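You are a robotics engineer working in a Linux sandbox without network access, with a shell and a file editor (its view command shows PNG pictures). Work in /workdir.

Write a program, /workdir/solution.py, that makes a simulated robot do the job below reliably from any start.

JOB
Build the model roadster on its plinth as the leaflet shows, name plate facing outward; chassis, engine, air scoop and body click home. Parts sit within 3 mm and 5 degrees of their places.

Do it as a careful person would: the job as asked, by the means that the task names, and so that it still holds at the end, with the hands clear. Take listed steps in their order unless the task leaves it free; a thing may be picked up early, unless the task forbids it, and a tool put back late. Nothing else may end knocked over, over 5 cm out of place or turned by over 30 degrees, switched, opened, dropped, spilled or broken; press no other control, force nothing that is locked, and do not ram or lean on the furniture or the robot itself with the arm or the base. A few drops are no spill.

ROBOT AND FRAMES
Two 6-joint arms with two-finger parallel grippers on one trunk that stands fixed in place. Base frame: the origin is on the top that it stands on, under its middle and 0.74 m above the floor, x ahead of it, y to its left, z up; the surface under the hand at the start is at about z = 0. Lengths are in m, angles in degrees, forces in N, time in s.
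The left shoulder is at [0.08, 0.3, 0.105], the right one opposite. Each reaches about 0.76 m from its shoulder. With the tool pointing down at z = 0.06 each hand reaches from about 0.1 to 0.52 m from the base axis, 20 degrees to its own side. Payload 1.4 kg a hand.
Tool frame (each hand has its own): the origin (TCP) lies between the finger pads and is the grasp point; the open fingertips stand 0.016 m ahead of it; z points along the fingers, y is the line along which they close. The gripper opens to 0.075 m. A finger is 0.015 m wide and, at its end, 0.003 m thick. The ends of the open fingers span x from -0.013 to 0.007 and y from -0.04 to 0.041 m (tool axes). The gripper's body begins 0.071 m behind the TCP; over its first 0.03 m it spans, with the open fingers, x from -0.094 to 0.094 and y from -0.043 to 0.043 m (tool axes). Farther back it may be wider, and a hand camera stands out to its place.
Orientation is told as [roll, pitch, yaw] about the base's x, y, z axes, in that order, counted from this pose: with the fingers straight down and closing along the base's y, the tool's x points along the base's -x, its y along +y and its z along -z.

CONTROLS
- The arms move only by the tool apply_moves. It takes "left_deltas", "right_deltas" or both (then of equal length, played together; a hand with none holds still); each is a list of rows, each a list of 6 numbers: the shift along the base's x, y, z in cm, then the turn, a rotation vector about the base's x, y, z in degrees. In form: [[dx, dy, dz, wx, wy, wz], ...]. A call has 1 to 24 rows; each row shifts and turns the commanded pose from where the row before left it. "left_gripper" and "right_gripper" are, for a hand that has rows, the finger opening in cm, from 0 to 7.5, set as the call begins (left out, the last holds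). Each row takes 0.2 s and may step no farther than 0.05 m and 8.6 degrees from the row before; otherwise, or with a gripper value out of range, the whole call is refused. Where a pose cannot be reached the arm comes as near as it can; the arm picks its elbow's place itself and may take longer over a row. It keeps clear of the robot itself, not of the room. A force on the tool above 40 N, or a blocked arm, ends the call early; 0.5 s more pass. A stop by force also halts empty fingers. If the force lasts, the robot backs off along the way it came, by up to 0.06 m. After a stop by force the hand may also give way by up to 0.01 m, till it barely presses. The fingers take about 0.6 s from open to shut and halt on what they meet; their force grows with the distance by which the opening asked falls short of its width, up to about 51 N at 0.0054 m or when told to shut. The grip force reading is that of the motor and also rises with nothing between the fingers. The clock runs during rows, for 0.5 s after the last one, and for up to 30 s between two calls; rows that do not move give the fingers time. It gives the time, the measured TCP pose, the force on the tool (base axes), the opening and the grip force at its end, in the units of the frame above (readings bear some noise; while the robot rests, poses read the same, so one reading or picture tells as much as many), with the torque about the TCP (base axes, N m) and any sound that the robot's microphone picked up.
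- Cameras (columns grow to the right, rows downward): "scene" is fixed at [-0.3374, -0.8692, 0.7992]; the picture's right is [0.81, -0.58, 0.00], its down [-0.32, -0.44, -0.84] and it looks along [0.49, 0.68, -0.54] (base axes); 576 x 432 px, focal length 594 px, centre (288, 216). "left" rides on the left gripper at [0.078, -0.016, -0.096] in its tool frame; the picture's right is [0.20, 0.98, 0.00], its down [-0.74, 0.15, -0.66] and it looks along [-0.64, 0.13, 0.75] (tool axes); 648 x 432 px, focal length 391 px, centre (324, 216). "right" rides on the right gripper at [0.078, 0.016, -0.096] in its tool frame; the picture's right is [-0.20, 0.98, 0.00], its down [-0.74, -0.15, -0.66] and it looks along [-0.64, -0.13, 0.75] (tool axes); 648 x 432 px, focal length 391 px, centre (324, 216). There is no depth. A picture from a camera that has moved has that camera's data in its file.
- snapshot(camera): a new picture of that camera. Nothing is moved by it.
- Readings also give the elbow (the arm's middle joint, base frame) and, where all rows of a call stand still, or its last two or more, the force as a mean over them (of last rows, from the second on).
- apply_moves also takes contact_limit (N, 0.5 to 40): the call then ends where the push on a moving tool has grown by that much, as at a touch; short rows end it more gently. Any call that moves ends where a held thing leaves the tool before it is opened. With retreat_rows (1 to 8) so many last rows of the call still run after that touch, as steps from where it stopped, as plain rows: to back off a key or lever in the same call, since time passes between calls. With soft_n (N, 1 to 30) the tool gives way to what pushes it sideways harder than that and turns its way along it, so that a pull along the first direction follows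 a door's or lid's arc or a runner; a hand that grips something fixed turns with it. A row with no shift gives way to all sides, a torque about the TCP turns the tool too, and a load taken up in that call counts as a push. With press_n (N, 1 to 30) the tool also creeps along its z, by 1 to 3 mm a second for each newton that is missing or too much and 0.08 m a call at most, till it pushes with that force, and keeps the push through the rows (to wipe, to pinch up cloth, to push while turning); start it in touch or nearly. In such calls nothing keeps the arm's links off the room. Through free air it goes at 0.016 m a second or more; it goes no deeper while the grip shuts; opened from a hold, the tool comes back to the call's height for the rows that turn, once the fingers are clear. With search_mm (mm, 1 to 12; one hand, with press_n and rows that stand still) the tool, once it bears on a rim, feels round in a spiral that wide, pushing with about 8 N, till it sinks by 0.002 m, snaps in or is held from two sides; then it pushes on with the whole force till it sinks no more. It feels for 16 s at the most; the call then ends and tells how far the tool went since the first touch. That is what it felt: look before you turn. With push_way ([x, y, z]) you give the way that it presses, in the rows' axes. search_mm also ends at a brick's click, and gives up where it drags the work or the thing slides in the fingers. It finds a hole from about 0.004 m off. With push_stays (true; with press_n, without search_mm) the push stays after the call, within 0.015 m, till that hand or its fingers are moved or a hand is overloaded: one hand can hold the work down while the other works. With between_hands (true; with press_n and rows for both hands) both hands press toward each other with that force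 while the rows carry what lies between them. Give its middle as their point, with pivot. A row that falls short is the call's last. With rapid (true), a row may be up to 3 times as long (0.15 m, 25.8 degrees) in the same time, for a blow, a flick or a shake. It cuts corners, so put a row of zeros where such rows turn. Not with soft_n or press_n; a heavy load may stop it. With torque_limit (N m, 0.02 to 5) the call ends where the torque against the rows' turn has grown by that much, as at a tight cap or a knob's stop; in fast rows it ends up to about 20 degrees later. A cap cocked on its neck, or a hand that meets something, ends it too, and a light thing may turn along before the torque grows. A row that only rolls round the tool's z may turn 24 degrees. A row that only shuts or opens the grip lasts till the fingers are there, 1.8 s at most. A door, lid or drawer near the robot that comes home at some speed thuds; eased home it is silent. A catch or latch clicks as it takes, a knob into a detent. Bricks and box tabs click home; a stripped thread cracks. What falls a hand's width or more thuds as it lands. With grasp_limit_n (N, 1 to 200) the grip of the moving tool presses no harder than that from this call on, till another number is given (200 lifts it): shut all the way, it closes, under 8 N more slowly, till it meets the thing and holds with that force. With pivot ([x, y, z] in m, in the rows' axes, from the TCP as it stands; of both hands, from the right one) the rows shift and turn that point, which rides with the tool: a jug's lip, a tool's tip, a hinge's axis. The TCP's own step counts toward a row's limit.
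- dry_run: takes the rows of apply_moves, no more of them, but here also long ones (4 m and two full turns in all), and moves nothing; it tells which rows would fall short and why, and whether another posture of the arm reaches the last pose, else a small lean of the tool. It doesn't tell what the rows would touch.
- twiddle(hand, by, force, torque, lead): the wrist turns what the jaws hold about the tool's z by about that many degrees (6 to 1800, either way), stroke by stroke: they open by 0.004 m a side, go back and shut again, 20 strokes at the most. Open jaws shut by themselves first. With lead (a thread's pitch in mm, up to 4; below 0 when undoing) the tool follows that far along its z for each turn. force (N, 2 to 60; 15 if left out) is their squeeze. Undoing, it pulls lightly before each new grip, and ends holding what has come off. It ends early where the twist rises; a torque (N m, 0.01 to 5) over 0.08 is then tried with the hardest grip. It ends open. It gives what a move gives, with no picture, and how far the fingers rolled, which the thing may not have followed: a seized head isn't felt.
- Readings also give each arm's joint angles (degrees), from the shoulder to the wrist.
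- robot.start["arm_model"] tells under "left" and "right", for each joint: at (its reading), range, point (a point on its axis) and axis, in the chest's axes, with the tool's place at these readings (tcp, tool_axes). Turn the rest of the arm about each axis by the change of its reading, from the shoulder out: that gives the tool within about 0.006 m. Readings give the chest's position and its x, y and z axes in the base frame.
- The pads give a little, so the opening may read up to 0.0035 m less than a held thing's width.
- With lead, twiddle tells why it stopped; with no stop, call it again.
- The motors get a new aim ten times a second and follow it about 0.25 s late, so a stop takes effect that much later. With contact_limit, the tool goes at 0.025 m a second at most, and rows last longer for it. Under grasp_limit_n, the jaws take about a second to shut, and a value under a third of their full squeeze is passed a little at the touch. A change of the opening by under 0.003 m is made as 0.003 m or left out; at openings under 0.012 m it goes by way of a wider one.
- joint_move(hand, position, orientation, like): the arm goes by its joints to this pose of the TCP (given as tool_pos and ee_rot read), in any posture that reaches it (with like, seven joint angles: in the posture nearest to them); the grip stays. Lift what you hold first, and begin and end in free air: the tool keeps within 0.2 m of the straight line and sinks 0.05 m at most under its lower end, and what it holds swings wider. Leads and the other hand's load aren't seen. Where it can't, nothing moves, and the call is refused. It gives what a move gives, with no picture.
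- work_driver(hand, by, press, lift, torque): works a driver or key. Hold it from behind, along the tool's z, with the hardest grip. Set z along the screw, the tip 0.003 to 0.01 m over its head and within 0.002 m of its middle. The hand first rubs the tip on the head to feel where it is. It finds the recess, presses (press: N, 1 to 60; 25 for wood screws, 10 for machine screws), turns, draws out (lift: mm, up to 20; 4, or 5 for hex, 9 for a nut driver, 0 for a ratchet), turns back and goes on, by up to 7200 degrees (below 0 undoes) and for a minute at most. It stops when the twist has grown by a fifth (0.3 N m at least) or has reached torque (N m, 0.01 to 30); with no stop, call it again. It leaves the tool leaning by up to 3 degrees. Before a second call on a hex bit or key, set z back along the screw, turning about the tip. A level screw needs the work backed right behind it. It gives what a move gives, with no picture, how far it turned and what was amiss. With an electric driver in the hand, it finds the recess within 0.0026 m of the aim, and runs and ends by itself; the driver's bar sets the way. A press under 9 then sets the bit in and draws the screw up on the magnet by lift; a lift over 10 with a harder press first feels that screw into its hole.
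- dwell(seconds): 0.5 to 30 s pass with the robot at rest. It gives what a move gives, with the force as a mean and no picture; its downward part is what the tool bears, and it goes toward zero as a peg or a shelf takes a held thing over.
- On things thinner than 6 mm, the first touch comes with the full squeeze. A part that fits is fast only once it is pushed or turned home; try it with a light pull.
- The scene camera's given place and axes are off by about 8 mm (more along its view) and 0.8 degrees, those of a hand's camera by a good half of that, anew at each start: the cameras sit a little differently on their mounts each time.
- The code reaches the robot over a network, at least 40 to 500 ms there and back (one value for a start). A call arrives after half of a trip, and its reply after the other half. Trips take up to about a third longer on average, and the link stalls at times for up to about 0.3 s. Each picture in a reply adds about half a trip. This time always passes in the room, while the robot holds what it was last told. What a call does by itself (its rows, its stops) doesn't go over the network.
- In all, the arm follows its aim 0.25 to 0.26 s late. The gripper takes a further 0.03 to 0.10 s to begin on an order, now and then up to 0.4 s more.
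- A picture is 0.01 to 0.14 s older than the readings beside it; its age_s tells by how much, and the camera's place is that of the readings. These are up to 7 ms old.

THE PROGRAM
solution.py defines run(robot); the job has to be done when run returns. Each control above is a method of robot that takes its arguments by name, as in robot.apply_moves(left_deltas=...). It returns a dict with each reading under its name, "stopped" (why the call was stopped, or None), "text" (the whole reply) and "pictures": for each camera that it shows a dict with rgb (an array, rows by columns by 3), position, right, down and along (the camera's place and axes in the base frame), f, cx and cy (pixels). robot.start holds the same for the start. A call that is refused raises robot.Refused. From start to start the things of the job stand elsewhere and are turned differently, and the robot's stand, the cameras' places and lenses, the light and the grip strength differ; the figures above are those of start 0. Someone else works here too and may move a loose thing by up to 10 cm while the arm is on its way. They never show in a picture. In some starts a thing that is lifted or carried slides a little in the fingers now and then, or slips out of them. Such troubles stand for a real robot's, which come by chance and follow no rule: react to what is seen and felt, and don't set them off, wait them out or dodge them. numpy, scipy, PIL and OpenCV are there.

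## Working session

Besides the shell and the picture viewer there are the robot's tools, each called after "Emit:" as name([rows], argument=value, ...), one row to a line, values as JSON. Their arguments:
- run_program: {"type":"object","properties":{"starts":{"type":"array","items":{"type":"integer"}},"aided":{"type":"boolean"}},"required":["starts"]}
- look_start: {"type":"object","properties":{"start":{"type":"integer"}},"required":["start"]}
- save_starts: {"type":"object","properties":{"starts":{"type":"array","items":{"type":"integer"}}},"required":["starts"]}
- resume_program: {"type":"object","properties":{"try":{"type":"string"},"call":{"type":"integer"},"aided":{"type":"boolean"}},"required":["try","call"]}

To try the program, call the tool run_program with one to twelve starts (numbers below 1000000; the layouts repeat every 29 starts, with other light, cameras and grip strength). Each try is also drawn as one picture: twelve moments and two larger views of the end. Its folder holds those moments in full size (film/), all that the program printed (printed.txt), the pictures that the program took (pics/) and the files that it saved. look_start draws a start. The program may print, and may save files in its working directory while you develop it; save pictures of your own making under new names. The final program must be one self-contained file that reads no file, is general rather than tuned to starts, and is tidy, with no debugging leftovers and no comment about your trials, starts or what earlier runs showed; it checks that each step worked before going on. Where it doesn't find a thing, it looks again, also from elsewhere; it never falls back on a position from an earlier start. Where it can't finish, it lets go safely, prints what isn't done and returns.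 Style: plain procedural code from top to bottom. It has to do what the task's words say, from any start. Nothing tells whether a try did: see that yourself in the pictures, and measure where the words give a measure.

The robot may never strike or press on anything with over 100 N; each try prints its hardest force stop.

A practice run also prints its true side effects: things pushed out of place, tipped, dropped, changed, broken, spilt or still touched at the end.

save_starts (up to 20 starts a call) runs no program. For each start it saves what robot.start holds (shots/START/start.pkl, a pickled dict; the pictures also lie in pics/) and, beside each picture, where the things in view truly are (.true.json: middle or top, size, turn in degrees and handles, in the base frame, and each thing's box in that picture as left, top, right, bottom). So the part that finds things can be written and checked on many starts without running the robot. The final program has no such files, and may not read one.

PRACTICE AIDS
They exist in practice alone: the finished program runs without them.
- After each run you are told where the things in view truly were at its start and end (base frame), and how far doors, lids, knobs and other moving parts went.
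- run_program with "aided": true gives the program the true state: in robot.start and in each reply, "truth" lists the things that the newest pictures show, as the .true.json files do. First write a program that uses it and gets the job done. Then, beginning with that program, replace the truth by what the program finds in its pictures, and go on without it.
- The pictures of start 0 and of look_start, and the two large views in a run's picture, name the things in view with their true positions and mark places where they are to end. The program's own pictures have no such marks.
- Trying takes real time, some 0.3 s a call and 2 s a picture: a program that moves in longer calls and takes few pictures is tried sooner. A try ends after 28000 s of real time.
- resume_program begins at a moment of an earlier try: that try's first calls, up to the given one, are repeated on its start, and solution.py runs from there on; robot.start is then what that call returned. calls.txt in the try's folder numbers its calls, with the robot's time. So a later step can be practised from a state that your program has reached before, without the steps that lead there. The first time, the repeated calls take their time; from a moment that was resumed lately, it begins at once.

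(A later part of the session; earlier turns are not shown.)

```bash
cd /workdir && cat src/90_work.py dev/tail.py
```

```text
# ---------------------------------------------------------------- taking, carrying and fitting parts

SHEET = 0.005


def turned_weights(R, weights):
    """Weights given in the axes of R, in the outer axes."""
    return block_diag(R, R) @ weights @ block_diag(R, R).T


def carried(arm):
    """Bring the pose of the part in the hand up to date, and give it."""
    arm["load"]["pose"] = tool_now(arm) @ arm["held"]
    return arm["load"]["pose"]


def see_load(arm, leg, pictures, others=()):
    """Find in pictures how the part sits in the fingers, where it may have slid or turned. Tells whether it was seen.

    A sheet that is held by its faces shows only its edge to the hand's own camera, which tells nothing.
    """
    thing, tool, alone = arm["load"], tool_now(arm), len(pictures) == 1
    if alone and leg["width"] < SHEET:
        return True
    pinch = tool @ pose(p=(0, 0, 0.016 - leg["bite"]))
    group = [(thing["model"], inv(pinch) @ tool @ arm["held"])]
    fits = []
    for slid in (0, 3, 6, 9):
        weights = turned_weights(pinch[:3, :3], belief((2, 0.4, 0.25 if alone and not slid else 1.5), (0.7, 4, 0.7)))
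        for x, tilt in ((0, 0), (-3, 0), (3, 0), (0, -10), (0, 10), (0, -20), (0, 20)):
            begin = pinch @ pose(spin(1, tilt * DEG), (x * MM, 0, slid * MM))
            T, found, _ = fit(group, begin, pictures, others, weights, None, (3, 1.5, 1), 250)
            shift, angle = apart(T, pinch)
            fits.append((found - 0.05 * (slid > 0) - 0.008 * shift / MM - 0.004 * angle / DEG, found, T))
        _, found, T = max(fits, key=lambda option: option[0])
        if found > 0.7:
            break
    note("load", thing, pictures, T @ group[0][1], found, between(pinch, T) @ block_diag(pinch[:3, :3], pinch[:3, :3]), others, tool, arm["held"], leg["bite"])
    if found > 0.4:
        arm["held"] = inv(tool) @ T @ group[0][1]
    carried(arm)
    return found > 0.4


def take(world, thing, leg):
    """Grip a part and lift it. Tells whether it is in the hand."""
    arm, grasp = leg["arm"], leg["grasp"]
    if not park(world, other_arm(world, arm)):
        return False
    if not travel(world, arm, angles_for(arm, backed(thing["pose"] @ grasp, STAND_OFF)), leg["wide"]):
        return False
    before = thing["pose"]
    if not refit(world, [thing], snap(arm), belief((2, 2, 0.4), (0.7, 0.7, 3)), 0.35 if thing["kind"] == "air scoop" else 0.45):
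        return False
    tool = like(thing["model"], thing["pose"], before) @ grasp
    if not (glide(arm, backed(tool, 0.014), 0.008) and settle(arm, backed(tool, 0.014)) and glide(arm, tool) and settle(arm, tool, MM, 2)):
        glide(arm, backed(tool_now(arm), STAND_OFF))
        return False
    taken = inv(tool_now(arm)) @ tool
    set_fingers(arm, 0)
    set_fingers(arm, 0)
    note("gripped", arm, leg, taken)
    slip = between(np.eye(4), taken) * (1, 0, 1, 0, 1, 0)
    arm.update(load=thing, width=leg["width"], held=nudged(np.eye(4), slip) @ inv(grasp))
    for rise, step in ((0.015, 0.003), (0.02, 0.008)):
        if holding(arm):
            glide(arm, shifted(tool_now(arm), rise * UP), step)
    if not holding(arm):
        let_go(world, arm, leg["wide"])
        return False
    see_load(arm, leg, [snap(arm)])
    return True


def let_go(world, arm, opening):
    """Open the fingers where they are and draw them away."""
    thing = arm["load"]
    thing["pose"] = lowered(thing["model"], carried(arm), relief(world["things"]))[0]
    arm["load"] = None
    drive(arm, [arm["angles"] + arm["bias"]])
    set_fingers(arm, opening)
    away = tool_now(arm)
    glide(arm, backed(away, 0.015))
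    glide(arm, backed(away, STAND_OFF), 0.01)


def tool_for(arm, T):
    """The tool pose that brings the part in the hand to pose T."""
    return like(arm["load"]["model"], T, carried(arm)) @ inv(arm["held"])


def bring(world, arm, T):
    """Carry the part in the hand to pose T. Tells whether it got there."""
    return holding(arm) and travel(world, arm, angles_for(arm, T @ inv(arm["held"]))) and holding(arm)


def take_in(world, leg, step, in_doubt):
    """Find the part in the hand and what it goes on anew, in doubt from two sides. Tells whether both were seen."""
    arm, site = leg["arm"], site_of(world, step)
    picture = snap(arm)
    seen = see_load(arm, leg, [picture])
    carried(arm)
    if not refit_site(world, step, picture):
        return False
    side = (in_doubt or not seen or leg["width"] < SHEET) and side_view(world, arm["load"], site)
    return bool(side) and see_load(arm, leg, [picture, side], bodies(site) + hand_of(arm)) or seen


def hover(world, leg, step, offset, in_doubt=False):
    """Hold the part so many mm off its place and look again. Tells whether it got there and all was seen."""
    arm = leg["arm"]
    there = settle(arm, tool_for(arm, place_for(world["things"], step) @ pose(p=np.multiply(offset, MM))), 1.5 * MM, 2)
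    return there and holding(arm) and take_in(world, leg, step, in_doubt)


def shortfall(arm, goal):
    """The step from its goal to where the part in the hand is."""
    return between(goal, like(arm["load"]["model"], carried(arm), goal))


def bear_down(arm, goal, force, sway=0, rock=0):
    """Press the part in the hand down in the bearing of its goal, working it round by so many mm or rocking it by so many degrees.

    Gives its height over the goal, which counts as endless where it has slid off to one side.
    """
    model, here = arm["load"]["model"], carried(arm)
    goal_here = like(model, goal, here)
    here = pose(goal_here[:3, :3], np.r_[(goal_here if sway else here)[:2, 3], here[2, 3]])
    twist, hinge = min(sway * MM / model["radius"] / 4, 2.5 * DEG), unit(tool_now(arm)[:3, 1] * (1, 1, 0))
    moves = [np.r_[sway * MM * np.cos(a), sway * MM * np.sin(a), 0, rock * DEG * np.cos(a) * hinge + twist * np.sin(2 * a) * UP]
             for a in np.arange(11 if sway or rock else 0) * 45 * DEG + CHANCE.uniform(0, 2 * np.pi)]
    push(arm, [nudged(here, move) @ inv(arm["held"]) for move in moves + [np.zeros(6)]], force, here[:3, 3])
    miss = shortfall(arm, goal)
    note("down", arm, miss, force, sway + rock * 100)
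    return miss[2] if np.hypot(*miss[:2]) < 5 * MM else np.inf


def learn_from_touch(arm, rise):
    """A touch tells the part's height better than the camera does: move it so much higher along the line of sight."""
    ray = unit(middle_of(arm["load"]) - (tool_now(arm) @ arm["mount"])[:3, 3])
    arm["held"] = inv(tool_now(arm)) @ shifted(carried(arm), ray * rise / min(ray[2], -0.6))


def feel_in(arm, goal, depth, sure):
    """Lower the part in the hand and work it round until it has sunk into its socket. Gives its height over the goal."""
    high = first = bear_down(arm, goal, 3)
    if 0.6 * depth < high < depth + 0.004:
        learn_from_touch(arm, 0.7 * (depth - 0.5 * MM - high))
        first = shortfall(arm, goal)[2]
    for force, sway in ((3, 5), (2, 7), (2.5, 10)):
        sunk = high < sure or high < min(first - 0.003, 0.5 * depth)
        if holding(arm) and high < depth + 0.004 and not (sunk or arm["clicked"]):
            high = bear_down(arm, goal, force, sway)
    return high


def click_home(arm, goal, pushes):
    """Press the part in the hand down harder and harder, by (force, degrees of rocking). Tells whether it clicked."""
    for force, rock in pushes:
        if arm["clicked"] or not holding(arm) or bear_down(arm, goal, force, 0, rock) == np.inf:
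            break
    return arm["clicked"]


def insert(world, leg, step, attempt):
    """Lower the part in the hand into its place and push it home. Tells whether it went home."""
    arm, goal, depth, clicks = leg["arm"], place_for(world["things"], step), step[3] * MM, step[4]
    deep = max(0.5 * depth + 0.6 * MM * clicks, 2.4 * MM)
    aim = shifted(goal, 0.8 * MM * np.sqrt(max(attempt - 1, 0)) * spin(2, attempt * 137 * DEG)[0])
    settle(arm, tool_for(arm, shifted(aim, (depth + 2.5 * MM) * UP)), 0.7 * MM)
    note("hover", shortfall(arm, goal))
    glide(arm, tool_for(arm, aim), 0.002)
    high = feel_in(arm, aim, depth, deep if clicks else 1.6 * MM)
    home = holding(arm) and high < deep
    if clicks and home:
        rock = min(4, 1.5 * MM / arm["load"]["model"]["radius"] / DEG)
        home = click_home(arm, goal, ((7, 0), (12, 0), (17, 0), (22, 0), (22, rock), (27, 0), (32, rock)))
    elif clicks:
        home = click_home(arm, goal, ((9, 0), (17, 0)) if attempt % 3 == 2 and high < depth + 0.004 else ())
    elif home:
        bear_down(arm, goal, 6)
        if (leg["width"] < SHEET or high > 1.6 * MM) and bear_down(arm, goal, 1) < deep and take_in(world, leg, step, True):
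            goal = place_for(world["things"], step)
            home = bear_down(arm, goal, 6) < deep
    bear_down(arm, goal, 1)
    return home


def work_in(world, leg, step):
    """Insert the part in the hand, looking again after each miss. Tells whether it went home."""
    arm = leg["arm"]
    arm["clicked"] = False
    for attempt in range(8):
        if not hover(world, leg, step, (0, 0, step[3] + 5), attempt > 0):
            return False
        if insert(world, leg, step, attempt):
            return True
        glide(arm, shifted(tool_now(arm), 0.006 * UP))
    return False


def lay_down(world, leg, places):
    """Put the part in the hand down in the first of these poses that it can be brought to or, in a rack, be fitted into."""
    arm, thing = leg["arm"], leg["arm"]["load"]
    for T in places:
        racks = [rack for rack in RACKS if rack[0] == thing["kind"] and sits(world, dict(thing, pose=T), rack, 3)]
        if not bring(world, arm, shifted(T, 0.025 * UP)):
            continue
        if not racks:
            see_load(arm, leg, [snap(arm)])
            settle(arm, tool_for(arm, shifted(T, 0.01 * UP)))
            glide(arm, tool_for(arm, shifted(T, -0.0015 * UP)), 0.003)
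        if not racks or work_in(world, leg, racks[0]):
            break
    park(world, other_arm(world, arm))
    let_go(world, arm, leg["wide"])


def sits(world, thing, step, share=1.0):
    """Whether a part lies within this share of the play that its place allows."""
    off, angle = gap_between(thing["model"], thing["pose"], place_for(world["things"], step))
    return off < 2.5 * MM * share and angle < 4.4 * DEG * share


def in_place(world, thing, step, picture):
    """Whether a part sits in its place, going by this picture and in doubt by two more."""
    model, plinth, views = thing["model"], world["plinth"], []
    while picture:
        refit_site(world, step, picture)
        views.append((picture, inv(plinth["pose"]) @ picture["pose"]))
        goal, pictures = place_for(world["things"], step), [dict(view, pose=plinth["pose"] @ L) for view, L in views]
        begins = [goal, shifted(goal, (step[3] - 1) * MM * UP)]
        begins += [goal @ pose(spin(axis, tilt * DEG), 0.002 * UP) for axis in (0, 1) for tilt in both(7)]
        fits = [fit([(model, np.eye(4))], T, pictures, bodies(car_of(world), [thing]), belief(2, 4), None, (3, 1.5, 1), 300) for T in begins]
        thing["pose"], found, _ = max(fits, key=lambda option: option[1] + 0.04 * (option is fits[0]))
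        note("check", world, thing, pictures, goal, [f[1] for f in fits])
        if found > 0.5 and sits(world, thing, step, (0.75, 0.85, 1)[len(views) - 1]):
            return True
        picture = len(views) < 3 and look_at(world, thing, pictures)
    return False


def mount(world, thing, leg, step):
    """Fit the part in the hand to the car. Tells whether it sits in its place."""
    arm, (kind, _, place, depth, clicks) = leg["arm"], step
    aside = {"seat": (0, 4 * np.sign(place[1])), "body": (-4, 0)}.get(kind)
    stops = [(*aside, high) for high in (46, 30, depth + 6)] if aside else [(0, 0, depth + 20)]
    if bring(world, arm, shifted(leg["target"], place_for(world["things"], step)[:3, :3] @ stops[0] * MM)):
        home = all(hover(world, leg, step, stop) for stop in stops) and work_in(world, leg, step)
        park(world, other_arm(world, arm))
        if home:
            let_go(world, arm, leg["loose"])
            return clicks or in_place(world, thing, step, snap(arm))
        if holding(arm):
            glide(arm, shifted(tool_now(arm), (stops[0][2] * MM - shortfall(arm, place_for(world["things"], step))[2]) * UP))
    lay_down(world, leg, [leg["origin"]])
    survey_again(world)
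    return False


def locate(world, step):
    """A loose part for this step, looked at from near by; None if there is none to be seen."""
    for round_ in range(5):
        if round_:
            survey_again(world)
        loose = [thing for thing in world["things"] if thing["kind"] == step[0] and not thing["built"]]
        for thing in sorted(loose, key=lambda thing: apart(thing["pose"], place_for(world["things"], step))[0]):
            if inspect(world, thing):
                world["in_vain"] = []
                return thing
            world["in_vain"].append(middle_of(thing))
    return None


def work_on(world, thing, step):
    """Carry a part to its place, or to a lay-by on the way there. Tells whether it now sits in its place."""
    if not step[4] and sits(world, thing, step):
        return True
    goals = place_for(world["things"], step) @ thing["model"]["alike"]
    leg = plan(world, thing, goals, True) or plan(world, thing, goals, True) or plan(world, thing, tipping_poses(world, thing), False)
    note("plan", thing, leg)
    if leg is None:
        survey_again(world)
    elif take(world, thing, leg):
        if leg["final"]:
            return mount(world, thing, leg, step)
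        lay_down(world, leg, [leg["target"], leg["origin"]])
    return False


def steps_left(world):
    return [step for step in STEPS if all(thing["built"] != step for thing in world["things"])]


def check_car(world):
    """Look again at the parts that merely sit on the car; any that has come off is loose again."""
    for thing in car_of(world)[1:]:
        step = thing["built"]
        if not step[4] and "axle" not in step[0]:
            if in_place(world, thing, step, look_at(world, thing)):
                thing["pose"] = place_for(world["things"], step)
            else:
                thing["built"] = None
                note("OFF", step[0])


def run(robot):
    world = first_survey(robot)
    tries = dict.fromkeys(STEPS, 0)
    while steps_left(world):
        step = steps_left(world)[0]
        tries[step] += 1
        thing = locate(world, step) if tries[step] <= 10 else None
        if thing is None:
            break
        if work_on(world, thing, step):
            thing.update(pose=place_for(world["things"], step), built=step)
            note("DONE", step[0])
        if [left[0] for left in steps_left(world)[:1]] in ([], ["body"]):
            check_car(world)
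    for arm in world["arms"]:
        park(world, arm)
    left = [step[0] for step in steps_left(world)]
    print("Not done: " + ", ".join(left) if left else "The roadster is built.")


# ======== dev
import pickle,time,os
np.set_printoptions(precision=1,suppress=True,linewidth=200)
SC=np.r_[[MM]*3,[DEG]*3]
_L=open('log.txt','w');_n=[0];_W={}
def log(*a):
    r=_W.get('robot');print(f"[{_W.get('calls',0)} {time.process_time():.0f}s]",*a,file=_L,flush=True)
def draw(pic,things,others=(),size=420,pad=25):
    im=(255*(pic['rgb'][:,:,::-1]/255.)**.7).astype(np.uint8)
    P=[project(pic,carry(T,m['edge'][outline(pic,m,T,list(things)+list(others),1200)]))[0] for m,T in things]
    A=np.vstack([project(pic,carry(T,m['corners']))[0] for m,T in things]).clip(0,(647,431))
    x0,y0=np.maximum(A.min(0)-pad,0).astype(int);x1,y1=(A.max(0)+pad).astype(int);im=im[y0:y1,x0:x1]
    sc=size/max(im.shape[:2]);im=cv2.resize(im,None,fx=sc,fy=sc,interpolation=cv2.INTER_CUBIC)
    for k,p in enumerate(P):
        for u,v in ((p-[x0,y0]+.5)*sc-.5): cv2.circle(im,(int(u*16),int(v*16)),6,[(0,255,0),(255,0,255),(0,255,255),(255,255,0)][k%4],-1,cv2.LINE_8,4)
    return cv2.rotate(im,cv2.ROTATE_180)
def save(tag,im):
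    _n[0]+=1;os.makedirs('o',exist_ok=True);cv2.putText(im,f'{_n[0]} {tag}',(3,14),0,.45,(0,0,0),3);cv2.putText(im,f'{_n[0]} {tag}',(3,14),0,.45,(0,255,255));cv2.imwrite(f'o/{_n[0]:03d}.jpg',im,[1,92]);return f'#{_n[0]}'
def slim(p): return dict({k:p[k] for k in('pose','f','centre','opening','angles')},rgb=cv2.imencode('.png',p['rgb'])[1],hand=p['arm']['hand'],grey=p['arm']['grey'],mount=p['arm']['mount'])
def dump(**k):
    k['errors']={a['hand']:a['errors'] for a in _W['world']['arms']};k['things']=[{a:b for a,b in t.items() if a!='model'} for t in _W['world']['things']];pickle.dump(k,open(f'o/{_n[0]:03d}.pkl','wb'))
def odd(text): return [l for l in text.split('\n') if l and not l.startswith(('left_','right_','clock','chest')) and 'allow a turn' not in l and 'stops so far' not in l and 'every row is in reach' not in l]
def where(m,T): return (carry(T,m['middle'])/MM).round(),'yaw',round(heading(T)/DEG),'up',T[2,:3].round(2).tolist()
def note(tag,*a):
    if tag=='inspect':
        th,views,found,raw=a;T=found[0][2];ims=[draw(v,[(th['model'],T)],size=260,pad=12) for v in views]
        s=save(th['kind'],np.hstack([np.pad(i,((0,262-i.shape[0]),(0,2),(0,0))) for i in ims]));dump(tag=tag,kind=th['kind'],pics=[slim(v) for v in raw],T=T,T0=th['pose'])
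        log('inspect',th['kind'],s,*where(th['model'],T),[(round(float(w),2),int(gap_between(th['model'],B,T)[1]/DEG)) for w,_,B in found[:4]],round(found[0][1],1))
    elif tag=='refit':
        things,pic,T,found,others=a;D=T@inv(things[0]['pose']);s=save('refit '+things[0]['kind'],draw(pic,[(t['model'],D@t['pose']) for t in things],others,600 if things[0]['kind']=='plinth' else 420));dump(tag=tag,pics=[slim(pic)],T=T,kinds=[t['kind'] for t in things])
        log('  refit',things[0]['kind'],s,round(found,2),between(things[0]['pose'],T)/SC)
    elif tag=='load':
        th,pics,T,found,d,others,tool,held,bite=a;ims=[draw(p,[(th['model'],T)],others,pad=45) for p in pics];s=save('load',np.hstack([np.pad(i,((0,422-i.shape[0]),(0,2),(0,0))) for i in ims]));dump(tag=tag,pics=[slim(p) for p in pics],T=T,kind=th['kind'],tool=tool,held=held,bite=bite);log('  load'+'2'*(len(pics)>1),s,round(found,2),d/SC)
    elif tag=='gripped': log('  gripped',round(a[0]['opening']/MM,1),'of',round(a[1]['width']/MM,1),between(np.eye(4),a[2])/SC)
    elif tag=='hover': log('  hover',a[0]/SC)
    elif tag=='down': log('  down',a[2],int(a[3]),a[1]/SC,round(a[0]['opening']/MM,1))
    elif tag=='survey': _W['world']=a[0];log('survey',[(t['kind'][:5],*(middle_of(t)[:2]/MM).round().astype(int).tolist()) for t in a[0]['things'] if not t['built']])
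    elif tag=='plan':
        th,leg=a;tl=lambda T:int(np.arccos(np.clip(-(T@leg['grasp'])[2,2],-1,1))/DEG)
        log('PLAN',th['kind'],*(['none'] if leg is None else [leg['arm']['hand'],'final' if leg['final'] else ('lay-by',where(th['model'],leg['target'])),'width',round(leg['width']/MM),'tilt',tl(th['pose']),tl(leg['target']),'cost',round(float(leg['cost']),1)]))
    elif tag=='check':
        world,th,pics,goal,fs=a;s=save('check',draw(pics[-1],[(th['model'],th['pose'])],bodies(car_of(world))));dump(tag=tag,pics=[slim(p) for p in pics],T=th['pose'],kind=th['kind'],goal=goal)
        log('  check',s,[round(float(f),2) for f in fs],between(goal,like(th['model'],th['pose'],goal))/SC)
    else: log(tag,*a)
class Proxy:
    def __init__(s,r): s.r=r;s.start=r.start;s.Refused=r.Refused
    def __getattr__(s,n):
        def f(*a,**k):
            r=getattr(s.r,n)(*a,**k);_W['calls']=_W.get('calls',0)+1
            _W['pics']=_W.get('pics',0)+(n=='snapshot')
            if _W['pics']>280: raise StopIteration
            if n!='snapshot' and (odd(r['text']) or r['stopped']): log('   !!',odd(r['text']),r['stopped'])
            if r.get('truth'): _W['truth']=r['truth']
            return r
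        return f
_run=run
def run(robot):
    try: _run(Proxy(robot))
    except StopIteration: log('CAPPED')
    except Exception:
        import traceback;log(traceback.format_exc());raise
    log('END',_W['pics']);cv2.imwrite('end.jpg',robot.snapshot(camera='scene')['pictures']['scene']['rgb'][:,:,::-1])
```

```bash
cd /workdir && cat src/70_plan.py; grep -n "wind\|!!" runs/027_start80/log.txt | head -40
```

```text
# ---------------------------------------------------------------- room and routes

PARK = (45, -15, 20, -25, 0, 0)
STAND_OFF = 0.04
REGRASP = 5.0


def gaps(things, points, most):
    """How far points are at least from the table and these things, up to a most."""
    flat = points.reshape(-1, 3)
    gap = np.minimum(flat[:, 2], most)
    for model, T in nearby(things, flat.mean(0), np.linalg.norm(np.ptp(flat, axis=0)) + most):
        local = (flat - T[:3, 3]) @ T[:3, :3]
        near = np.flatnonzero((np.abs(local - model["middle"]) - model["half"]).max(1) < gap)
        for some in np.array_split(near, 1 + len(near) // 5000) if len(near) else ():
            gap[some] = np.minimum(gap[some], depth_in(model, np.float32(local[some]))[:, ~model["hole"]].min(1))
    return gap.reshape(points.shape[:-1])


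def other_arm(world, arm):
    return next(other for other in world["arms"] if other is not arm)


def room(world, arm, angles, opening, things, now=False):
    """For each row of joint angles the least gap between the arm and all else.

    That is as things are now, or else with an empty hand and the other arm parked.
    """
    points = finger_points(opening)
    if now and arm["load"]:
        points = np.vstack([points, carry(arm["held"], arm["load"]["model"]["feet"])])
    middles, radii = whole_arm(arm, angles, opening)
    other = other_arm(world, arm)
    theirs, their_radii = whole_arm(other, other["angles"] if now else mirrored(other, PARK), other["opening"])
    spare = [gaps(things, carry_each(tool_at(arm, angles), points), 0.02), gaps(things, middles[:, :21], 0.07) - radii[:21] - 0.002,
             (cdist(middles.reshape(-1, 3), theirs) - their_radii).min(1).reshape(len(angles), -1) - radii - 0.025]
    return np.min([gap.min(1) for gap in spare] + [own_room(arm, angles, opening)], 0)


def route(world, arm, goal, opening):
    """Joint angles that lead freely from where the arm is to a goal, or None."""
    things, begin = bodies(world["things"], [arm["load"]]), arm["angles"]
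    ends = room(world, arm, np.array([begin, goal]), opening, things, True)

    def raised(angles, by):
        return (angles + np.radians([0, -by, 0.2 * by, 0.4 * by, 0, 0])).clip(LOWEST + 2 * DEG, HIGHEST - 2 * DEG)

    def lifted(angles, by):
        return angles_for(arm, shifted(tool_at(arm, angles), by * UP))

    def tucked(angles, lean):
        return np.r_[angles[0], np.radians([lean, 5 - lean, -25, 0]), angles[5]]

    def free(a, b):
        count = int(np.abs((b - a) * (0.5, 0.5, 0.4, 0.25, 0.2, 0.1)).sum() / 0.008) + 2
        stops = np.linspace(a, b, count)
        places = tool_at(arm, stops)[:, :3, 3]
        needed = np.min([gap - 0.002 + 0.15 * np.linalg.norm(places - tool_at(arm, end)[:3, 3], axis=1)
                         for gap, end in zip(ends, (begin, goal))], 0).clip(None, 0.016)
        return all((room(world, arm, stops[k::4], opening, things, True) > needed[k::4]).all() for k in range(min(4, count)))

    stops = [begin, goal] + [f(end, by) for end in (begin, goal) for f, amounts in
                             ((lifted, (0.04, 0.09)), (raised, (10, 25)), (tucked, (-15, -40))) for by in amounts]
    stops = np.array([stop for k, stop in enumerate(stops) if k < 2 or leeway(stop) > 1])
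    lengths = cdist(*[stops * (1, 1, 1, 0.6, 0.5, 0.3)] * 2) + 0.15
    tested = set()
    while True:
        before = dijkstra(lengths, indices=0, return_predecessors=True)[1]
        if before[1] < 0:
            return None
        chain = [1]
        while chain[0]:
            chain.insert(0, before[chain[0]])
        for leg in zip(chain, chain[1:]):
            if leg not in tested and not free(*stops[list(leg)]):
                lengths[leg] = np.inf
                break
            tested.add(leg)
        else:
            return stops[chain]


def travel(world, arm, goal, opening=None):
    """Go to joint angles by a free route. Tells whether the arm got there."""
    if leeway(goal) < 0:
        return False
    way = route(world, arm, goal, arm["opening"] if opening is None else opening)
    if way is not None and drive(arm, [stop + arm["bias"] for stop in way[1:] for _ in range(2)], opening):
        learn_bias(arm, way[-2])
        return True
    if not arm["load"] or holding(arm):
        arm["barred"].append(goal)
    return False


def park(world, arm):
    goal = mirrored(arm, PARK)
    return np.abs(arm["angles"] - goal).max() < 3 * DEG or travel(world, arm, goal)


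def backed(tool, by):
    return tool @ pose(p=(0, 0, -by))


def posture_costs(arm, angles):
    """What speaks against these joint angles: limits nearby, and postures that the arm was barred from."""
    spare = leeway(angles)
    costs = np.where(spare > 3, ((14 - spare).clip(0) / 6) ** 2, np.inf)
    for barred in arm["barred"]:
        costs = costs + 4 * (np.abs(np.nan_to_num(angles) - barred).max(-1) < 12 * DEG)
    return costs


# ---------------------------------------------------------------- choosing grasps

def grasps_of(kind):
    """All tool poses, in the part's frame, that grip it cleanly, with their widths, bites and costs."""
    model, grasps = KIT[kind], []
    if "grasps" not in model:
        for point, axis, width, bite, cost in GRIPS[kind]:
            for flip in (1, -1)[: 2 if model["round"] != 2 else 1]:
                y = flip * np.eye(3)[axis]
                for z in spin(axis, np.arange(48) * 7.5 * DEG)[:, :, (axis + 1) % 3]:
                    tool = pose(np.c_[np.cross(y, z), y, z], np.multiply(point, MM)) @ pose(p=(0, 0, (bite - 16) * MM))
                    fingers = np.vstack([carry(backed(tool, by), finger_points((width + 2) * MM)) for by in (0, 0.008, 0.016)])
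                    if depth_in(model, fingers)[:, ~model["hole"]].min() > 0.3 * MM:
                        grasps += [(S @ tool, width * MM, bite * MM, cost) for S in model["alike"][: 1 if model["round"] is None else 24]]
        model["grasps"] = tuple(map(np.array, zip(*grasps)))
    return model["grasps"]


def reach_costs(arm, tools):
    """What speaks against tool poses, as far as that is told without regard to other things."""
    costs = np.full(tools.shape[:-2], np.inf, np.float32)
    hull = np.array([(-0.094, 0, -0.052), (-0.096, 0, -0.085), (0.1, 0, -0.1), (0.006, 0, 0.016), (-0.004, 0, 0.016)])
    lowest = (tools[..., 2, :3] @ hull.T).min(-1) + tools[..., 2, 3]
    index = np.nonzero((tools[..., 2, 2] < -0.42) & (lowest > 0.5 * MM))
    tools = tools[index]
    tilt, glance = np.arccos(-tools[:, 2, 2].clip(-1, 1)), np.arccos((tools[:, 2, :3] @ (0.6, 0, -0.8)).clip(-1, 1))
    costs[index] = (tilt / (32 * DEG)) ** 2 + (glance / (70 * DEG)) ** 4 + posture_costs(arm, angles_for(arm, tools))
    return costs


def stance(world, arm, thing, T, grasp, width, built):
    """Cost of taking or leaving a part at pose T by this grasp, and how wide the fingers open for it."""
    tool = T @ grasp
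    things = bodies(world["things"], [thing])
    coming = angles_for(arm, np.array([backed(tool, by) for by in np.linspace(0, STAND_OFF, 5)]))
    rising = angles_for(arm, shifted(tool, np.linspace(0, 0.045 if built else 0.03, 4)[:, None] * UP))
    cost = posture_costs(arm, np.vstack([coming, rising])).max() / 2
    if not np.isfinite(cost):
        return np.inf, width
    cost += (max(0.025 - own_room(arm, coming, 0.075).min(), 0) / 0.012) ** 2
    lifting = room(world, arm, rising, width, things).min()
    options = []
    for slack, worry in ((0.003, 0), (0.005, 0)) if built else ((0.01, 0), (0.007, 0.3), (0.0045, 1.2), (0.003, 3)):
        opening = min(max(width + 2 * slack, 0.014), 0.075)
        gap = min(lifting, room(world, arm, coming, opening, things).min())
        options.append((worry + (max(0.004 - gap, 0) / 0.002) ** 2 if gap > 0.6 * MM else np.inf, -opening))
    return cost + min(options)[0], -min(options)[1]


def lay_bys(world, thing):
    """Poses in which the part could be put down for another grasp."""
    model, others = thing["model"], [other for other in world["things"] if other is not thing]
    heights, clutter = relief(others), relief(others, True)
    clutter[:, :240], clutter[:, 960:] = [np.where(part > 0, part, 1) for part in (clutter[:, :240], clutter[:, 960:])]
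    rough = cv2.morphologyEx(clutter, cv2.MORPH_GRADIENT, np.ones((17, 17), np.uint8)) + (clutter > 0.008)
    sheet = thing["kind"] in ("windscreen", "name plate")
    rests = model["rests"][int(sheet):]
    rests = np.array([R for k, R in enumerate(rests) if k == 0 or R[2] @ thing["pose"][2, :3] > 0.9 or np.abs(R[2]).max() > 0.99])
    count = 8000
    turns = spin(2, CHANCE.uniform(0, 2 * np.pi, count)) @ rests[CHANCE.integers(-len(rests), len(rests), count).clip(0)]
    places = CHANCE.uniform((0.15, -0.38, 0), (0.46, 0.38, 0), (count, 3))
    poses = pose(turns, places - turns @ model["middle"])
    level = np.concatenate([height_at(rough, carry_each(some, model["feet"])).max(1) < MM for some in np.split(poses, 8)])
    poses = lowered(model, poses[level][:700], heights)[0]
    return np.concatenate([poses, np.reshape(racks_of(thing["kind"], others) if sheet else [], (-1, 4, 4))])


def tipping_poses(world, thing):
    """Poses at lay-bys from which the part, once let go, falls onto another side than now."""
    model, spots = thing["model"], lay_bys(world, thing)
    turns = Rotation.random(len(spots), CHANCE).as_matrix()
    poses = pose(turns, carry_each(spots, model["middle"]) - turns @ model["middle"])
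    return lowered(model, poses[turns[:, 2] @ thing["pose"][2, :3] < 0.6], relief(world["things"]))[0]


def cheapest_way(costs, goals):
    """From costs for each pose, arm and grasp, the cheapest way's cost and its stances, each (pose, arm, grasp).

    The first pose is where the part lies, then come its goals, then lay-bys.
    """
    onward, target = costs[1:goals].min(0), costs[1:goals].argmin(0) + 1
    legs = [(target, None)]
    for _ in range(3 if len(costs) > goals else 0):
        through = (costs[goals:] + onward).reshape(len(costs) - goals, -1)
        ways = costs[goals:] + (through.min(1) + REGRASP)[:, None, None]
        better = ways.min(0) < onward
        onward, target = np.where(better, ways.min(0), onward), np.where(better, ways.argmin(0) + goals, target)
        legs.append((target, through.argmin(1)))
    total = costs[0] + onward
    stances, state, (a, g) = [], 0, np.unravel_index(total.argmin(), total.shape)
    for target, taken in legs[::-1]:
        stances += [(state, a, g), (target[a, g], a, g)]
        state = target[a, g]
        if state < goals:
            return total.min(), stances
        a, g = np.unravel_index(taken[state - goals], total.shape)


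def plan(world, thing, goals, final):
    """The next carry of a part: straight to one of its goals, or to a lay-by on the way. None if there is no way.

    Of goals that are not final the most upright is best. Room is checked only along the cheapest way,
    and with each round what is unchecked counts as dearer.
    """
    arms, (grasps, widths, bites, dislikes) = world["arms"], grasps_of(thing["kind"])

    def costs_at(poses):
        return np.array([[reach_costs(arm, T @ grasps) for arm in arms] for T in poses]) + np.float32(dislikes / 2)

    states = np.concatenate([[thing["pose"]], goals])
    costs, count, at_goal = costs_at(states), len(states), goals[:, None] @ grasps if final else None
    costs[1:] += 0 if final else 10 * (1 - goals[:, 2, 2, None, None])
    openings, spots = np.zeros_like(costs), lay_bys(world, thing) if final else []
    for round_ in range(400):
        cost, stances = cheapest_way(costs + np.float32(0.02 * round_) * (openings == 0), count)
        if len(spots) and cost > costs[0].min() + costs[1:].min() + REGRASP + 1.5:
            more = costs_at(spots)
            states, costs, openings = (np.concatenate(pair) for pair in ((states, spots), (costs, more), (openings, np.zeros_like(more))))
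            spots = []
        elif not np.isfinite(cost):
            break
        elif all(openings[key] for key in stances):
            (_, a, g), (state, _, _) = stances[:2]
            return {"arm": arms[a], "grasp": grasps[g], "width": widths[g], "bite": bites[g], "final": final and state < count,
                    "origin": states[0], "target": states[state], "wide": openings[stances[0]], "loose": openings[stances[1]], "cost": cost}
        else:
            for state, a, g in (key for key in stances if not openings[key]):
                near, built = np.flatnonzero(np.isfinite(costs[state, a])), final and 0 < state < count
                for h in near[np.argsort(np.abs(grasps[near] - grasps[g]).sum((1, 2)))[:6]]:
                    if not openings[state, a, h]:
                        same, k = np.nonzero(np.abs(at_goal - at_goal[state - 1, h]).max((2, 3)) < 1e-6) if built else (state - 1, h)
                        extra, openings[same + 1, a, k] = stance(world, arms[a], thing, states[state], grasps[h], widths[h], built)
                        costs[same + 1, a, k] += extra
    return None
1:[40 52s] survey [('chass', 324, 342), ('coach', 328, -189), ('plint', 362, 80), ('leafl', 569, 72), ('chass', 254, 337), ('body', 217, -158), ('rear ', 329, 282), ('front', 329, 406), ('engin', 415, 293), ('radia', 386, 372), ('name ', 406, -238), ('spare', 334, -254), ('seat', 342, -87), ('seat', 411, -329), ('winds', 406, -133), ('air s', 440, 235)]
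50:[149 77s]    !! ['heard: snap'] None
81:[210 94s]    !! ['heard: snap'] None
126:[302 120s]    !! ['heard: snap'] None
206:[487 171s]    !! ['heard: snap'] None
226:[538 194s] inspect windscreen #117 [ 404. -135.   19.] yaw -180 up [0.23, 0.01, 0.97] [(1.2, 0), (0.88, 4), (0.86, 16), (0.8, 13)] 2.0
227:[538 195s] PLAN windscreen right final width 48 tilt 9 21 cost 3.0
228:[540 196s]   refit windscreen #118 0.63 [ 0.3  0.7 -0.2  0.2 -0.5  0.1]
232:[591 215s] survey [('chass', 325, 342), ('coach', 328, -190), ('plint', 361, 80), ('leafl', 569, 72), ('name ', 406, -239), ('winds', 415, -135)]
233:[599 227s] inspect windscreen #121 [ 414. -135.   13.] yaw -1 up [0.88, -0.01, -0.47] [(1.24, 0), (0.68, 22), (0.62, 19), (0.61, 179)] 3.0
234:[599 266s] PLAN windscreen right ('lay-by', (array([ 311., -178.,    8.]), 'yaw', -64, 'up', [1.0, 0.0, 0.0])) width 48 tilt 2 30 cost 26.5
235:[603 267s]   refit windscreen #122 0.6 [ 0.3 -1.2  0.  -0.   0.8 -0.3]
239:[635 274s] inspect windscreen #125 [ 412. -133.   13.] yaw 1 up [0.88, 0.0, -0.47] [(1.22, 0), (0.62, 24), (0.61, 21), (0.59, 179)] 3.0
240:[635 323s] PLAN windscreen right ('lay-by', (array([ 269., -178.,    8.]), 'yaw', 125, 'up', [1.0, 0.0, 0.0])) width 48 tilt 2 30 cost 26.8
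241:[637 323s]   refit windscreen #126 0.61 [ 0.2 -0.4  0.1  0.   0.6 -0.5]
245:[662 334s] inspect windscreen #129 [ 269. -174.    9.] yaw -83 up [1.0, -0.0, -0.0] [(0.99, 0), (0.87, 0), (0.39, 179), (0.25, 15)] 3.5
246:[662 337s] PLAN windscreen right final width 48 tilt 37 52 cost 12.6
247:[666 338s]   refit windscreen #130 0.67 [-0.8  0.3 -0.1  0.2 -0.1  1. ]
256:[686 340s]    !! ['stopped in row 4 (right hand): the held thing left the tool; the commanded pose is now the measured one'] stopped in row 4 (right hand): the held thing left the tool; the commanded pose is now the measured one
259:[728 352s] survey [('chass', 324, 342), ('coach', 329, -187), ('plint', 361, 80), ('leafl', 569, 72), ('name ', 406, -237), ('winds', 396, 114)]
260:[740 358s] inspect windscreen #136 [403.  96.  64.] yaw -6 up [-0.11, -0.07, 0.99] [(0.52, 0), (0.37, 170), (0.37, 174), (0.3, 174)] 1.2
261:[746 365s] inspect windscreen #137 [367.  91.  68.] yaw 75 up [0.87, 0.16, 0.47] [(1.78, 0), (1.2, 179), (0.85, 26), (0.48, 41)] 3.6
262:[746 388s] PLAN windscreen left ('lay-by', (array([271., 373.,   8.]), 'yaw', -44, 'up', [1.0, 0.0, 0.0])) width 48 tilt 16 14 cost 27.8
263:[750 389s]   refit windscreen #138 0.66 [ 0.1 -0.1 -0.  -0.2 -0.1  0.1]
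267:[780 393s] inspect windscreen #141 [271. 375.   8.] yaw 163 up [1.0, 0.0, -0.0] [(1.09, 0), (0.48, 10), (0.44, 178), (-0.17, 155)] 3.7
268:[780 396s] PLAN windscreen left final width 48 tilt 37 52 cost 12.7
269:[785 397s]   refit windscreen #142 0.69 [ 0.2  1.1 -0.2  0.1 -0.1  0.1]
271:[805 399s] inspect windscreen #143 [281. 365.   9.] yaw -59 up [1.0, 0.0, 0.0] [(1.26, 0), (0.5, 179), (-0.16, 0), (-0.3, 90)] 3.5
272:[805 402s] PLAN windscreen left final width 48 tilt 37 52 cost 12.3
273:[809 402s]   refit windscreen #144 0.69 [ 0.   0.8 -0.2  0.1 -0.  -0.1]
274:[816 402s]    !! ['stopped in row 5 (left hand): the held thing left the tool; the commanded pose is now the measured one'] stopped in row 5 (left hand): the held thing left the tool; the commanded pose is now the measured one
276:[828 406s] inspect windscreen #145 [282. 338.   8.] yaw -50 up [1.0, 0.0, 0.0] [(1.25, 0), (0.56, 179), (0.19, 100), (0.01, 178)] 3.6
277:[828 410s] PLAN windscreen left final width 48 tilt 37 52 cost 13.0
278:[832 411s]   refit windscreen #146 0.67 [ 1.1  0.5 -0.1  0.1 -0.1 -1.7]
292:[871 419s] DONE windscreen
```

```bash
cd /workdir && cat src/50_see.py src/55_colour.py
```

```text
# ---------------------------------------------------------------- pictures and the arms' own errors

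TONES = (np.sqrt(np.arange(256) / 255) * 255 * 256).astype(np.uint16)
EXPECTED_ERRORS = np.r_[[8 * MM] * 3, [0.7 * DEG] * 3, np.radians([1, 1, 1, 2.5, 2.5, 2.5]),
                        np.radians([0.01, 0.1, 0.1, 0.5, 0.5, 0.01]), [1.5 * MM] * 3, [0.4 * DEG] * 3]
WOBBLE = np.diag(np.repeat([0.5 * MM, 0.15 * DEG], 3) ** 2)


def snap(arm):
    shot = arm["robot"].snapshot(camera=arm["hand"])["pictures"][arm["hand"]]
    follow_motors(arm, camera_pose(shot) @ inv(arm["read_mount"]))
    picture = {"arm": arm, "angles": arm["angles"], "opening": arm["opening"], "rgb": shot["rgb"], "f": shot["f"],
               "centre": np.array([shot["cx"], shot["cy"]]) - 0.5, "pose": tool_now(arm) @ arm["mount"],
               "tone": cv2.GaussianBlur(TONES[shot["rgb"]], (0, 0), 0.6)}
    picture["free"] = beside_gripper(picture)
    return picture


def fingers_at(tool, opening):
    return [(model, tool @ pose(p=(0, s * opening / 2, 0))) for s, model in FINGERS.items()]


def hand_of(arm):
    """Fingers and body of a gripper, as things that hide others."""
    return fingers_at(tool_now(arm), arm["opening"]) + [(PALM, tool_now(arm))]


def beside_gripper(picture):
    """Mask of the pixels that the camera's own gripper leaves free."""
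    own = dict(picture, pose=picture["arm"]["mount"])
    mask = np.zeros(picture["rgb"].shape[:2], np.uint8)
    pieces = [carry(T, corners) for model, T in fingers_at(np.eye(4), picture["opening"]) for corners in model["solids"]]
    for corners in pieces + [block((-93, 12), both(46), (-85, -69)) * MM]:
        cv2.fillConvexPoly(mask, cv2.convexHull(np.rint(project(own, corners)[0]).astype(np.int32)), 1)
    mask[[0, -1]] = mask[:, [0, -1]] = 1
    return cv2.dilate(mask, np.ones((7, 7), np.uint8)) == 0


def find_mount(arm, pictures):
    """Find how the camera sits on its gripper from the outline of the fingers."""
    free = np.zeros(pictures[0]["free"].shape, bool)
    free[3:300, 3:-3] = True
    tone = np.mean([picture["tone"] for picture in pictures], 0, dtype=np.float32)
    still = dict(pictures[0], pose=arm["read_mount"], free=free, tone=tone)
    fingers = fingers_at(np.eye(4), still["opening"])
    begins = [pose(p=arm["read_mount"][:3, :3] @ (x, y, z) * MM) for x in (-5, 0, 5) for y in (-5, 0, 5) for z in (-9, 0, 9)]
    fits = [fit(fingers, T, [still], (), belief(12, 0.5), np.eye(4), (8, 4, 2), 120) for T in begins]
    T = fit(fingers, max(fits, key=lambda f: f[1])[0], [still], (), belief(12, 0.5), np.eye(4), (1.5, 1, 1))[0]
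    arm["mount"] = inv(T) @ arm["read_mount"]
    for picture in pictures:
        picture["free"] = beside_gripper(picture)
        picture["pose"] = tool_at(arm, picture["angles"]) @ arm["mount"]


def error_effects(arm, angles, point):
    """How each of the arm's errors moves and turns a thing at this point that the camera sees."""
    frames = true_links(arm, angles)

    def turning(axes, origins):
        return np.c_[np.cross(axes, point - origins), axes]

    def sliding(axes):
        return np.c_[axes, 0 * axes]

    joints, tool_axes = turning(joint_axes(frames), frames[:6, :3, 3]), frames[6, :3, :3].T
    sag = joints * gravity_torques(links(arm["side"], angles))[:, None]
    return np.vstack([sliding(np.eye(3)), turning(np.eye(3), shoulder(arm["side"])), joints, sag,
                      sliding(tool_axes), turning(tool_axes, frames[6, :3, 3])]).T


def sighting(picture, mark, T, firmness):
    """Record that a picture shows a landmark at pose T."""
    return {"arm": picture["arm"], "angles": picture["angles"], "mark": mark, "local": inv(picture["pose"]) @ T,
            "weights": firmness @ np.linalg.inv(np.eye(6) + WOBBLE @ firmness)}


def calibrate(arms, sightings, rounds=4):
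    """Adjust the arms' errors and the poses of the landmarks, which lie flat on the table, until all sightings agree."""
    marks = list({id(s["mark"]): s["mark"] for s in sightings}.values())
    first = {id(arm): 24 * k for k, arm in enumerate(arms)} | {id(mark): 48 + 6 * k for k, mark in enumerate(marks)}
    flat = belief((500, 500, 0.1), (0.03, 0.03, 90))
    for k in range(rounds):
        H = block_diag(*[np.diag(EXPECTED_ERRORS ** -2)] * 2, *[flat] * len(marks))
        pull = H @ np.concatenate([USUAL_ERRORS - arm["errors"] for arm in arms] + [between(m["pose"], levelled(m["pose"])) for m in marks])
        for s in sightings:
            arm, mark = s["arm"], s["mark"]
            miss = between(tool_at(arm, s["angles"]) @ arm["mount"] @ s["local"], mark["pose"])
            s["misfit"] = miss @ s["weights"] @ miss
            weights = s["weights"] / (1 + s["misfit"] / (15 * 8 ** max(rounds - 3 - k, 0)))
            J = np.c_[error_effects(arm, s["angles"], mark["pose"][:3, 3]), -np.eye(6)]
            index = np.r_[first[id(arm)] + np.arange(24), first[id(mark)] + np.arange(6)]
            H[np.ix_(index, index)] += J.T @ weights @ J
            pull[index] += J.T @ weights @ miss
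        step = np.linalg.solve(H, pull)
        for arm in arms:
            arm["errors"] = arm["errors"] + step[first[id(arm)]:][:24]
        for mark in marks:
            mark["pose"] = nudged(mark["pose"], step[first[id(mark)]:][:6])


def levelled(T, z=0.0):
    return pose(spin(2, heading(T)), (T[0, 3], T[1, 3], z))


# ---------------------------------------------------------------- colours

HUES = (np.arange(-1.6, 1.3, 0.0125), np.arange(-0.35, 1.6, 0.0125), np.arange(-2.8, 1, 0.15))
LOGS = np.log(np.arange(256) + 6.0).astype(np.float32)
ANY, CHROME = map(list(PAINTS).index, ("any", "chrome"))


def paint_tables():
    """For each paint the log likelihood of each colour, in twentieths. Chrome may look just like the table."""
    a, b, light = np.meshgrid(*[h.astype(np.float32) for h in HUES], indexing="ij", sparse=True)
    tables = []
    for run, spread, (low, high) in PAINTS.values():
        run = np.array(run, np.float32)
        line = np.vstack([run] + [np.linspace(p, q, 30) for p, q in zip(run, run[1:])])
        off = ((a - line[:, 0]) ** 2 + (b - line[:, 1]) ** 2).min(2, keepdims=True)
        variance = spread ** 2 + (0.008 * np.exp(-light)) ** 2
        area = 2 * np.pi * variance + np.linalg.norm(np.diff(run, axis=0), axis=1).sum() * np.sqrt(2 * np.pi * variance)
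        shade = np.exp(-0.5 * ((light - light.clip(low, high)) / 0.2) ** 2) / (high - low + 0.5)
        tables.append((20 * np.log((1 + off / variance / 8) ** -5 / area * shade + 0.05)).clip(-127, 127).astype(np.int8).ravel())
    tables[CHROME] = np.maximum(tables[CHROME], tables[0])
    return np.array(tables)


LIKELY = paint_tables()


def hues(rgb):
    logs = LOGS[rgb]
    return np.stack([logs[..., 0] - logs[..., 1], logs[..., 1] - logs[..., 2], logs[..., 1]], -1)


def find_grey(arm, pictures):
    """Find how this camera shows the table: the commonest colour on it."""
    points = np.mgrid[0.08:0.6:0.008, -0.55:0.55:0.008, :1].reshape(3, -1).T
    seen = np.vstack([hues(cv2.blur(p["rgb"], (5, 5)).reshape(-1, 3)[pixel_of(p, points[in_view(p, points)])]) for p in pictures])
    counts, a, b = np.histogram2d(seen[:, 0], seen[:, 1], 80, [(-0.2, 0.2)] * 2)
    i, j = np.unravel_index(cv2.GaussianBlur(counts, (0, 0), 2).argmax(), counts.shape)
    arm["grey"] = np.median(seen[np.hypot(seen[:, 0] - a[i], seen[:, 1] - b[j]) < 0.03], 0)


def colour_codes(picture):
    """For each pixel its place in the paint tables."""
    if "codes" not in picture:
        relative = hues(cv2.GaussianBlur(picture["rgb"], (0, 0), 0.9)) - picture["arm"]["grey"]
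        index = [np.rint((relative[..., k] - h[0]) / (h[1] - h[0])).astype(np.int32) for k, h in enumerate(HUES)]
        picture["codes"] = np.ravel_multi_index(index, [len(h) for h in HUES], mode="clip").astype(np.int32)
    return picture["codes"]


def fill(image, picture, corners, value):
    """Paint the outline of a convex shape."""
    pixels, depth = project(picture, corners)
    if depth.min() <= 0.02:
        ends = corners[depth > 0.02, None], corners[None, depth <= 0.02]
        far, near = (carry(inv(picture["pose"]), end)[..., 2:] for end in ends)
        cuts = ends[0] + (ends[1] - ends[0]) * (far - 0.02) / (far - near)
        pixels = project(picture, np.vstack([ends[0][:, 0], cuts.reshape(-1, 3)]))[0]
    if len(pixels):
        cv2.fillConvexPoly(image, cv2.convexHull(np.rint(pixels).astype(np.int32)), value)


def backdrop(picture, things):
    """The picture with how well the table and these things alone explain its colours, and where that tells anything."""
    labels = np.full(picture["free"].shape, ANY, np.uint8)
    fill(labels, picture, block((20, 680), both(600), (0, 0)) * MM, 0)
    covers = np.zeros((len(PAINTS),) + labels.shape, np.uint8)
    for thing in things:
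        model = thing["model"]
        for corners, paint in zip(model["solids"], model["paints"][~model["hole"]]):
            if thing["kind"] in FLOORS:
                fill(labels, picture, carry(thing["pose"], corners), int(paint))
            else:
                fill(covers[paint if thing["built"] and paint != CHROME else ANY], picture, carry(thing["pose"], corners), 1)
    codes, brush = colour_codes(picture), np.ones((5, 5), np.uint8)
    usual = LIKELY.take(codes + labels * np.int32(LIKELY.shape[1]))
    rims = cv2.morphologyEx(labels, cv2.MORPH_GRADIENT, brush) > 0
    usual[rims] = LIKELY[:3, codes[rims]].max(0)
    for paint in np.flatnonzero(covers[:ANY].any((1, 2))):
        covered = cv2.dilate(covers[paint], brush) > 0
        usual[covered] = np.maximum(usual[covered], LIKELY[paint, codes[covered]])
    return dict(picture, usual=usual, telling=picture["free"] & (labels != ANY) & (cv2.dilate(covers[ANY], brush) == 0))


def evidence(view, points, paints):
    """From -1 to 1, how much better the paints explain the colours at these points than the backdrop does."""
    at = pixel_of(view, points)
    gain = LIKELY.take(view["codes"].take(at) + np.int32(paints * LIKELY.shape[1])).astype(np.int16) - view["usual"].take(at)
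    telling = view["telling"].take(at)
    return gain.clip(-50, 50) / np.float32(50) * (telling & (paints != ANY)), telling


def paints_facing(paints, normals):
    """Chrome shows its own colour only where it faces up; elsewhere it mirrors what is round it."""
    return np.where((paints == CHROME) & (normals[..., 2] < 0.7), ANY, paints)


def colour_scores(model, poses, views, count=120):
    """For many poses the evidence of the model's paints, and how many whole views of it that rests on."""
    index = np.flatnonzero(model["paint"] != ANY)[:count]
    R, p = poses[:, :3, :3].astype(np.float32), poses[:, None, :3, 3].astype(np.float32)
    points = model["spot"][index].astype(np.float32) @ R.transpose(0, 2, 1) + p
    normals = model["normal"][index].astype(np.float32) @ R.transpose(0, 2, 1)
    total, shown, paints = np.zeros(len(poses)), np.zeros(len(poses)), paints_facing(model["paint"][index], normals)
    for view in views:
        to_eye = unit(view["pose"][:3, 3] - carry_each(poses, model["middle"])).astype(np.float32)
        facing = np.maximum(normals @ to_eye[:, :, None], 0)[..., 0] * (4 / len(index))
        gain, telling = evidence(view, points, paints)
        total += (gain * facing).sum(1)
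        shown += (telling * facing).sum(1)
    return total, shown


def edge_map(picture, blur):
    """For each pixel the edges round it, as a complex number whose angle is twice that of their normal."""
    maps = picture.setdefault("edges", {})
    if blur not in maps:
        x, y = (cv2.Sobel(picture["tone"], cv2.CV_32F, *way, scale=1 / 2048) for way in ((1, 0), (0, 1)))
        squares = np.dstack([(x * x - y * y).sum(2), (2 * x * y).sum(2)])
        squares *= (picture["free"] / (np.hypot(squares[..., 0], squares[..., 1]) + 6))[..., None]
        maps[blur] = cv2.GaussianBlur(squares * blur, (0, 0), blur).view(np.complex64)
    return maps[blur]


def edge_scores(model, poses, views, blur):
    """For many poses how well the model's outline runs along edges in the views."""
    index = np.flatnonzero(~model["hole"][model["piece"]])
    every = 1 + len(index) // 500
    edge, way, left, right, crease, length = (model[key][index[::every]] for key in ("edge", "way", "left", "right", "crease", "length"))
    total, R = np.zeros(len(poses)), poses[:, :3, :3].astype(np.float32)
    for view in views:
        to_eye = np.einsum("kji,kj->ki", R, unit(view["pose"][:3, 3] - carry_each(poses, model["middle"])))
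        a, b = to_eye @ left.T, to_eye @ right.T
        k, e = np.nonzero((a * b < 0) | crease & (np.minimum(a, b) > 0.05))
        points, ways = np.einsum("kij,kj->ki", R[k], edge[e]) + poses[k, :3, 3], np.einsum("kij,kj->ki", R[k], way[e])
        along = (project(view, points + ways * MM)[0] - project(view, points)[0]) @ (1, -1j)
        match = -(edge_map(view, blur).take(pixel_of(view, points)) * along ** 2).real / (np.abs(along) ** 2 + 0.1)
        total += np.bincount(k, match * length[e], len(poses))
    return total * every / (3 * np.ptp(model["corners"], axis=0).sum())
```

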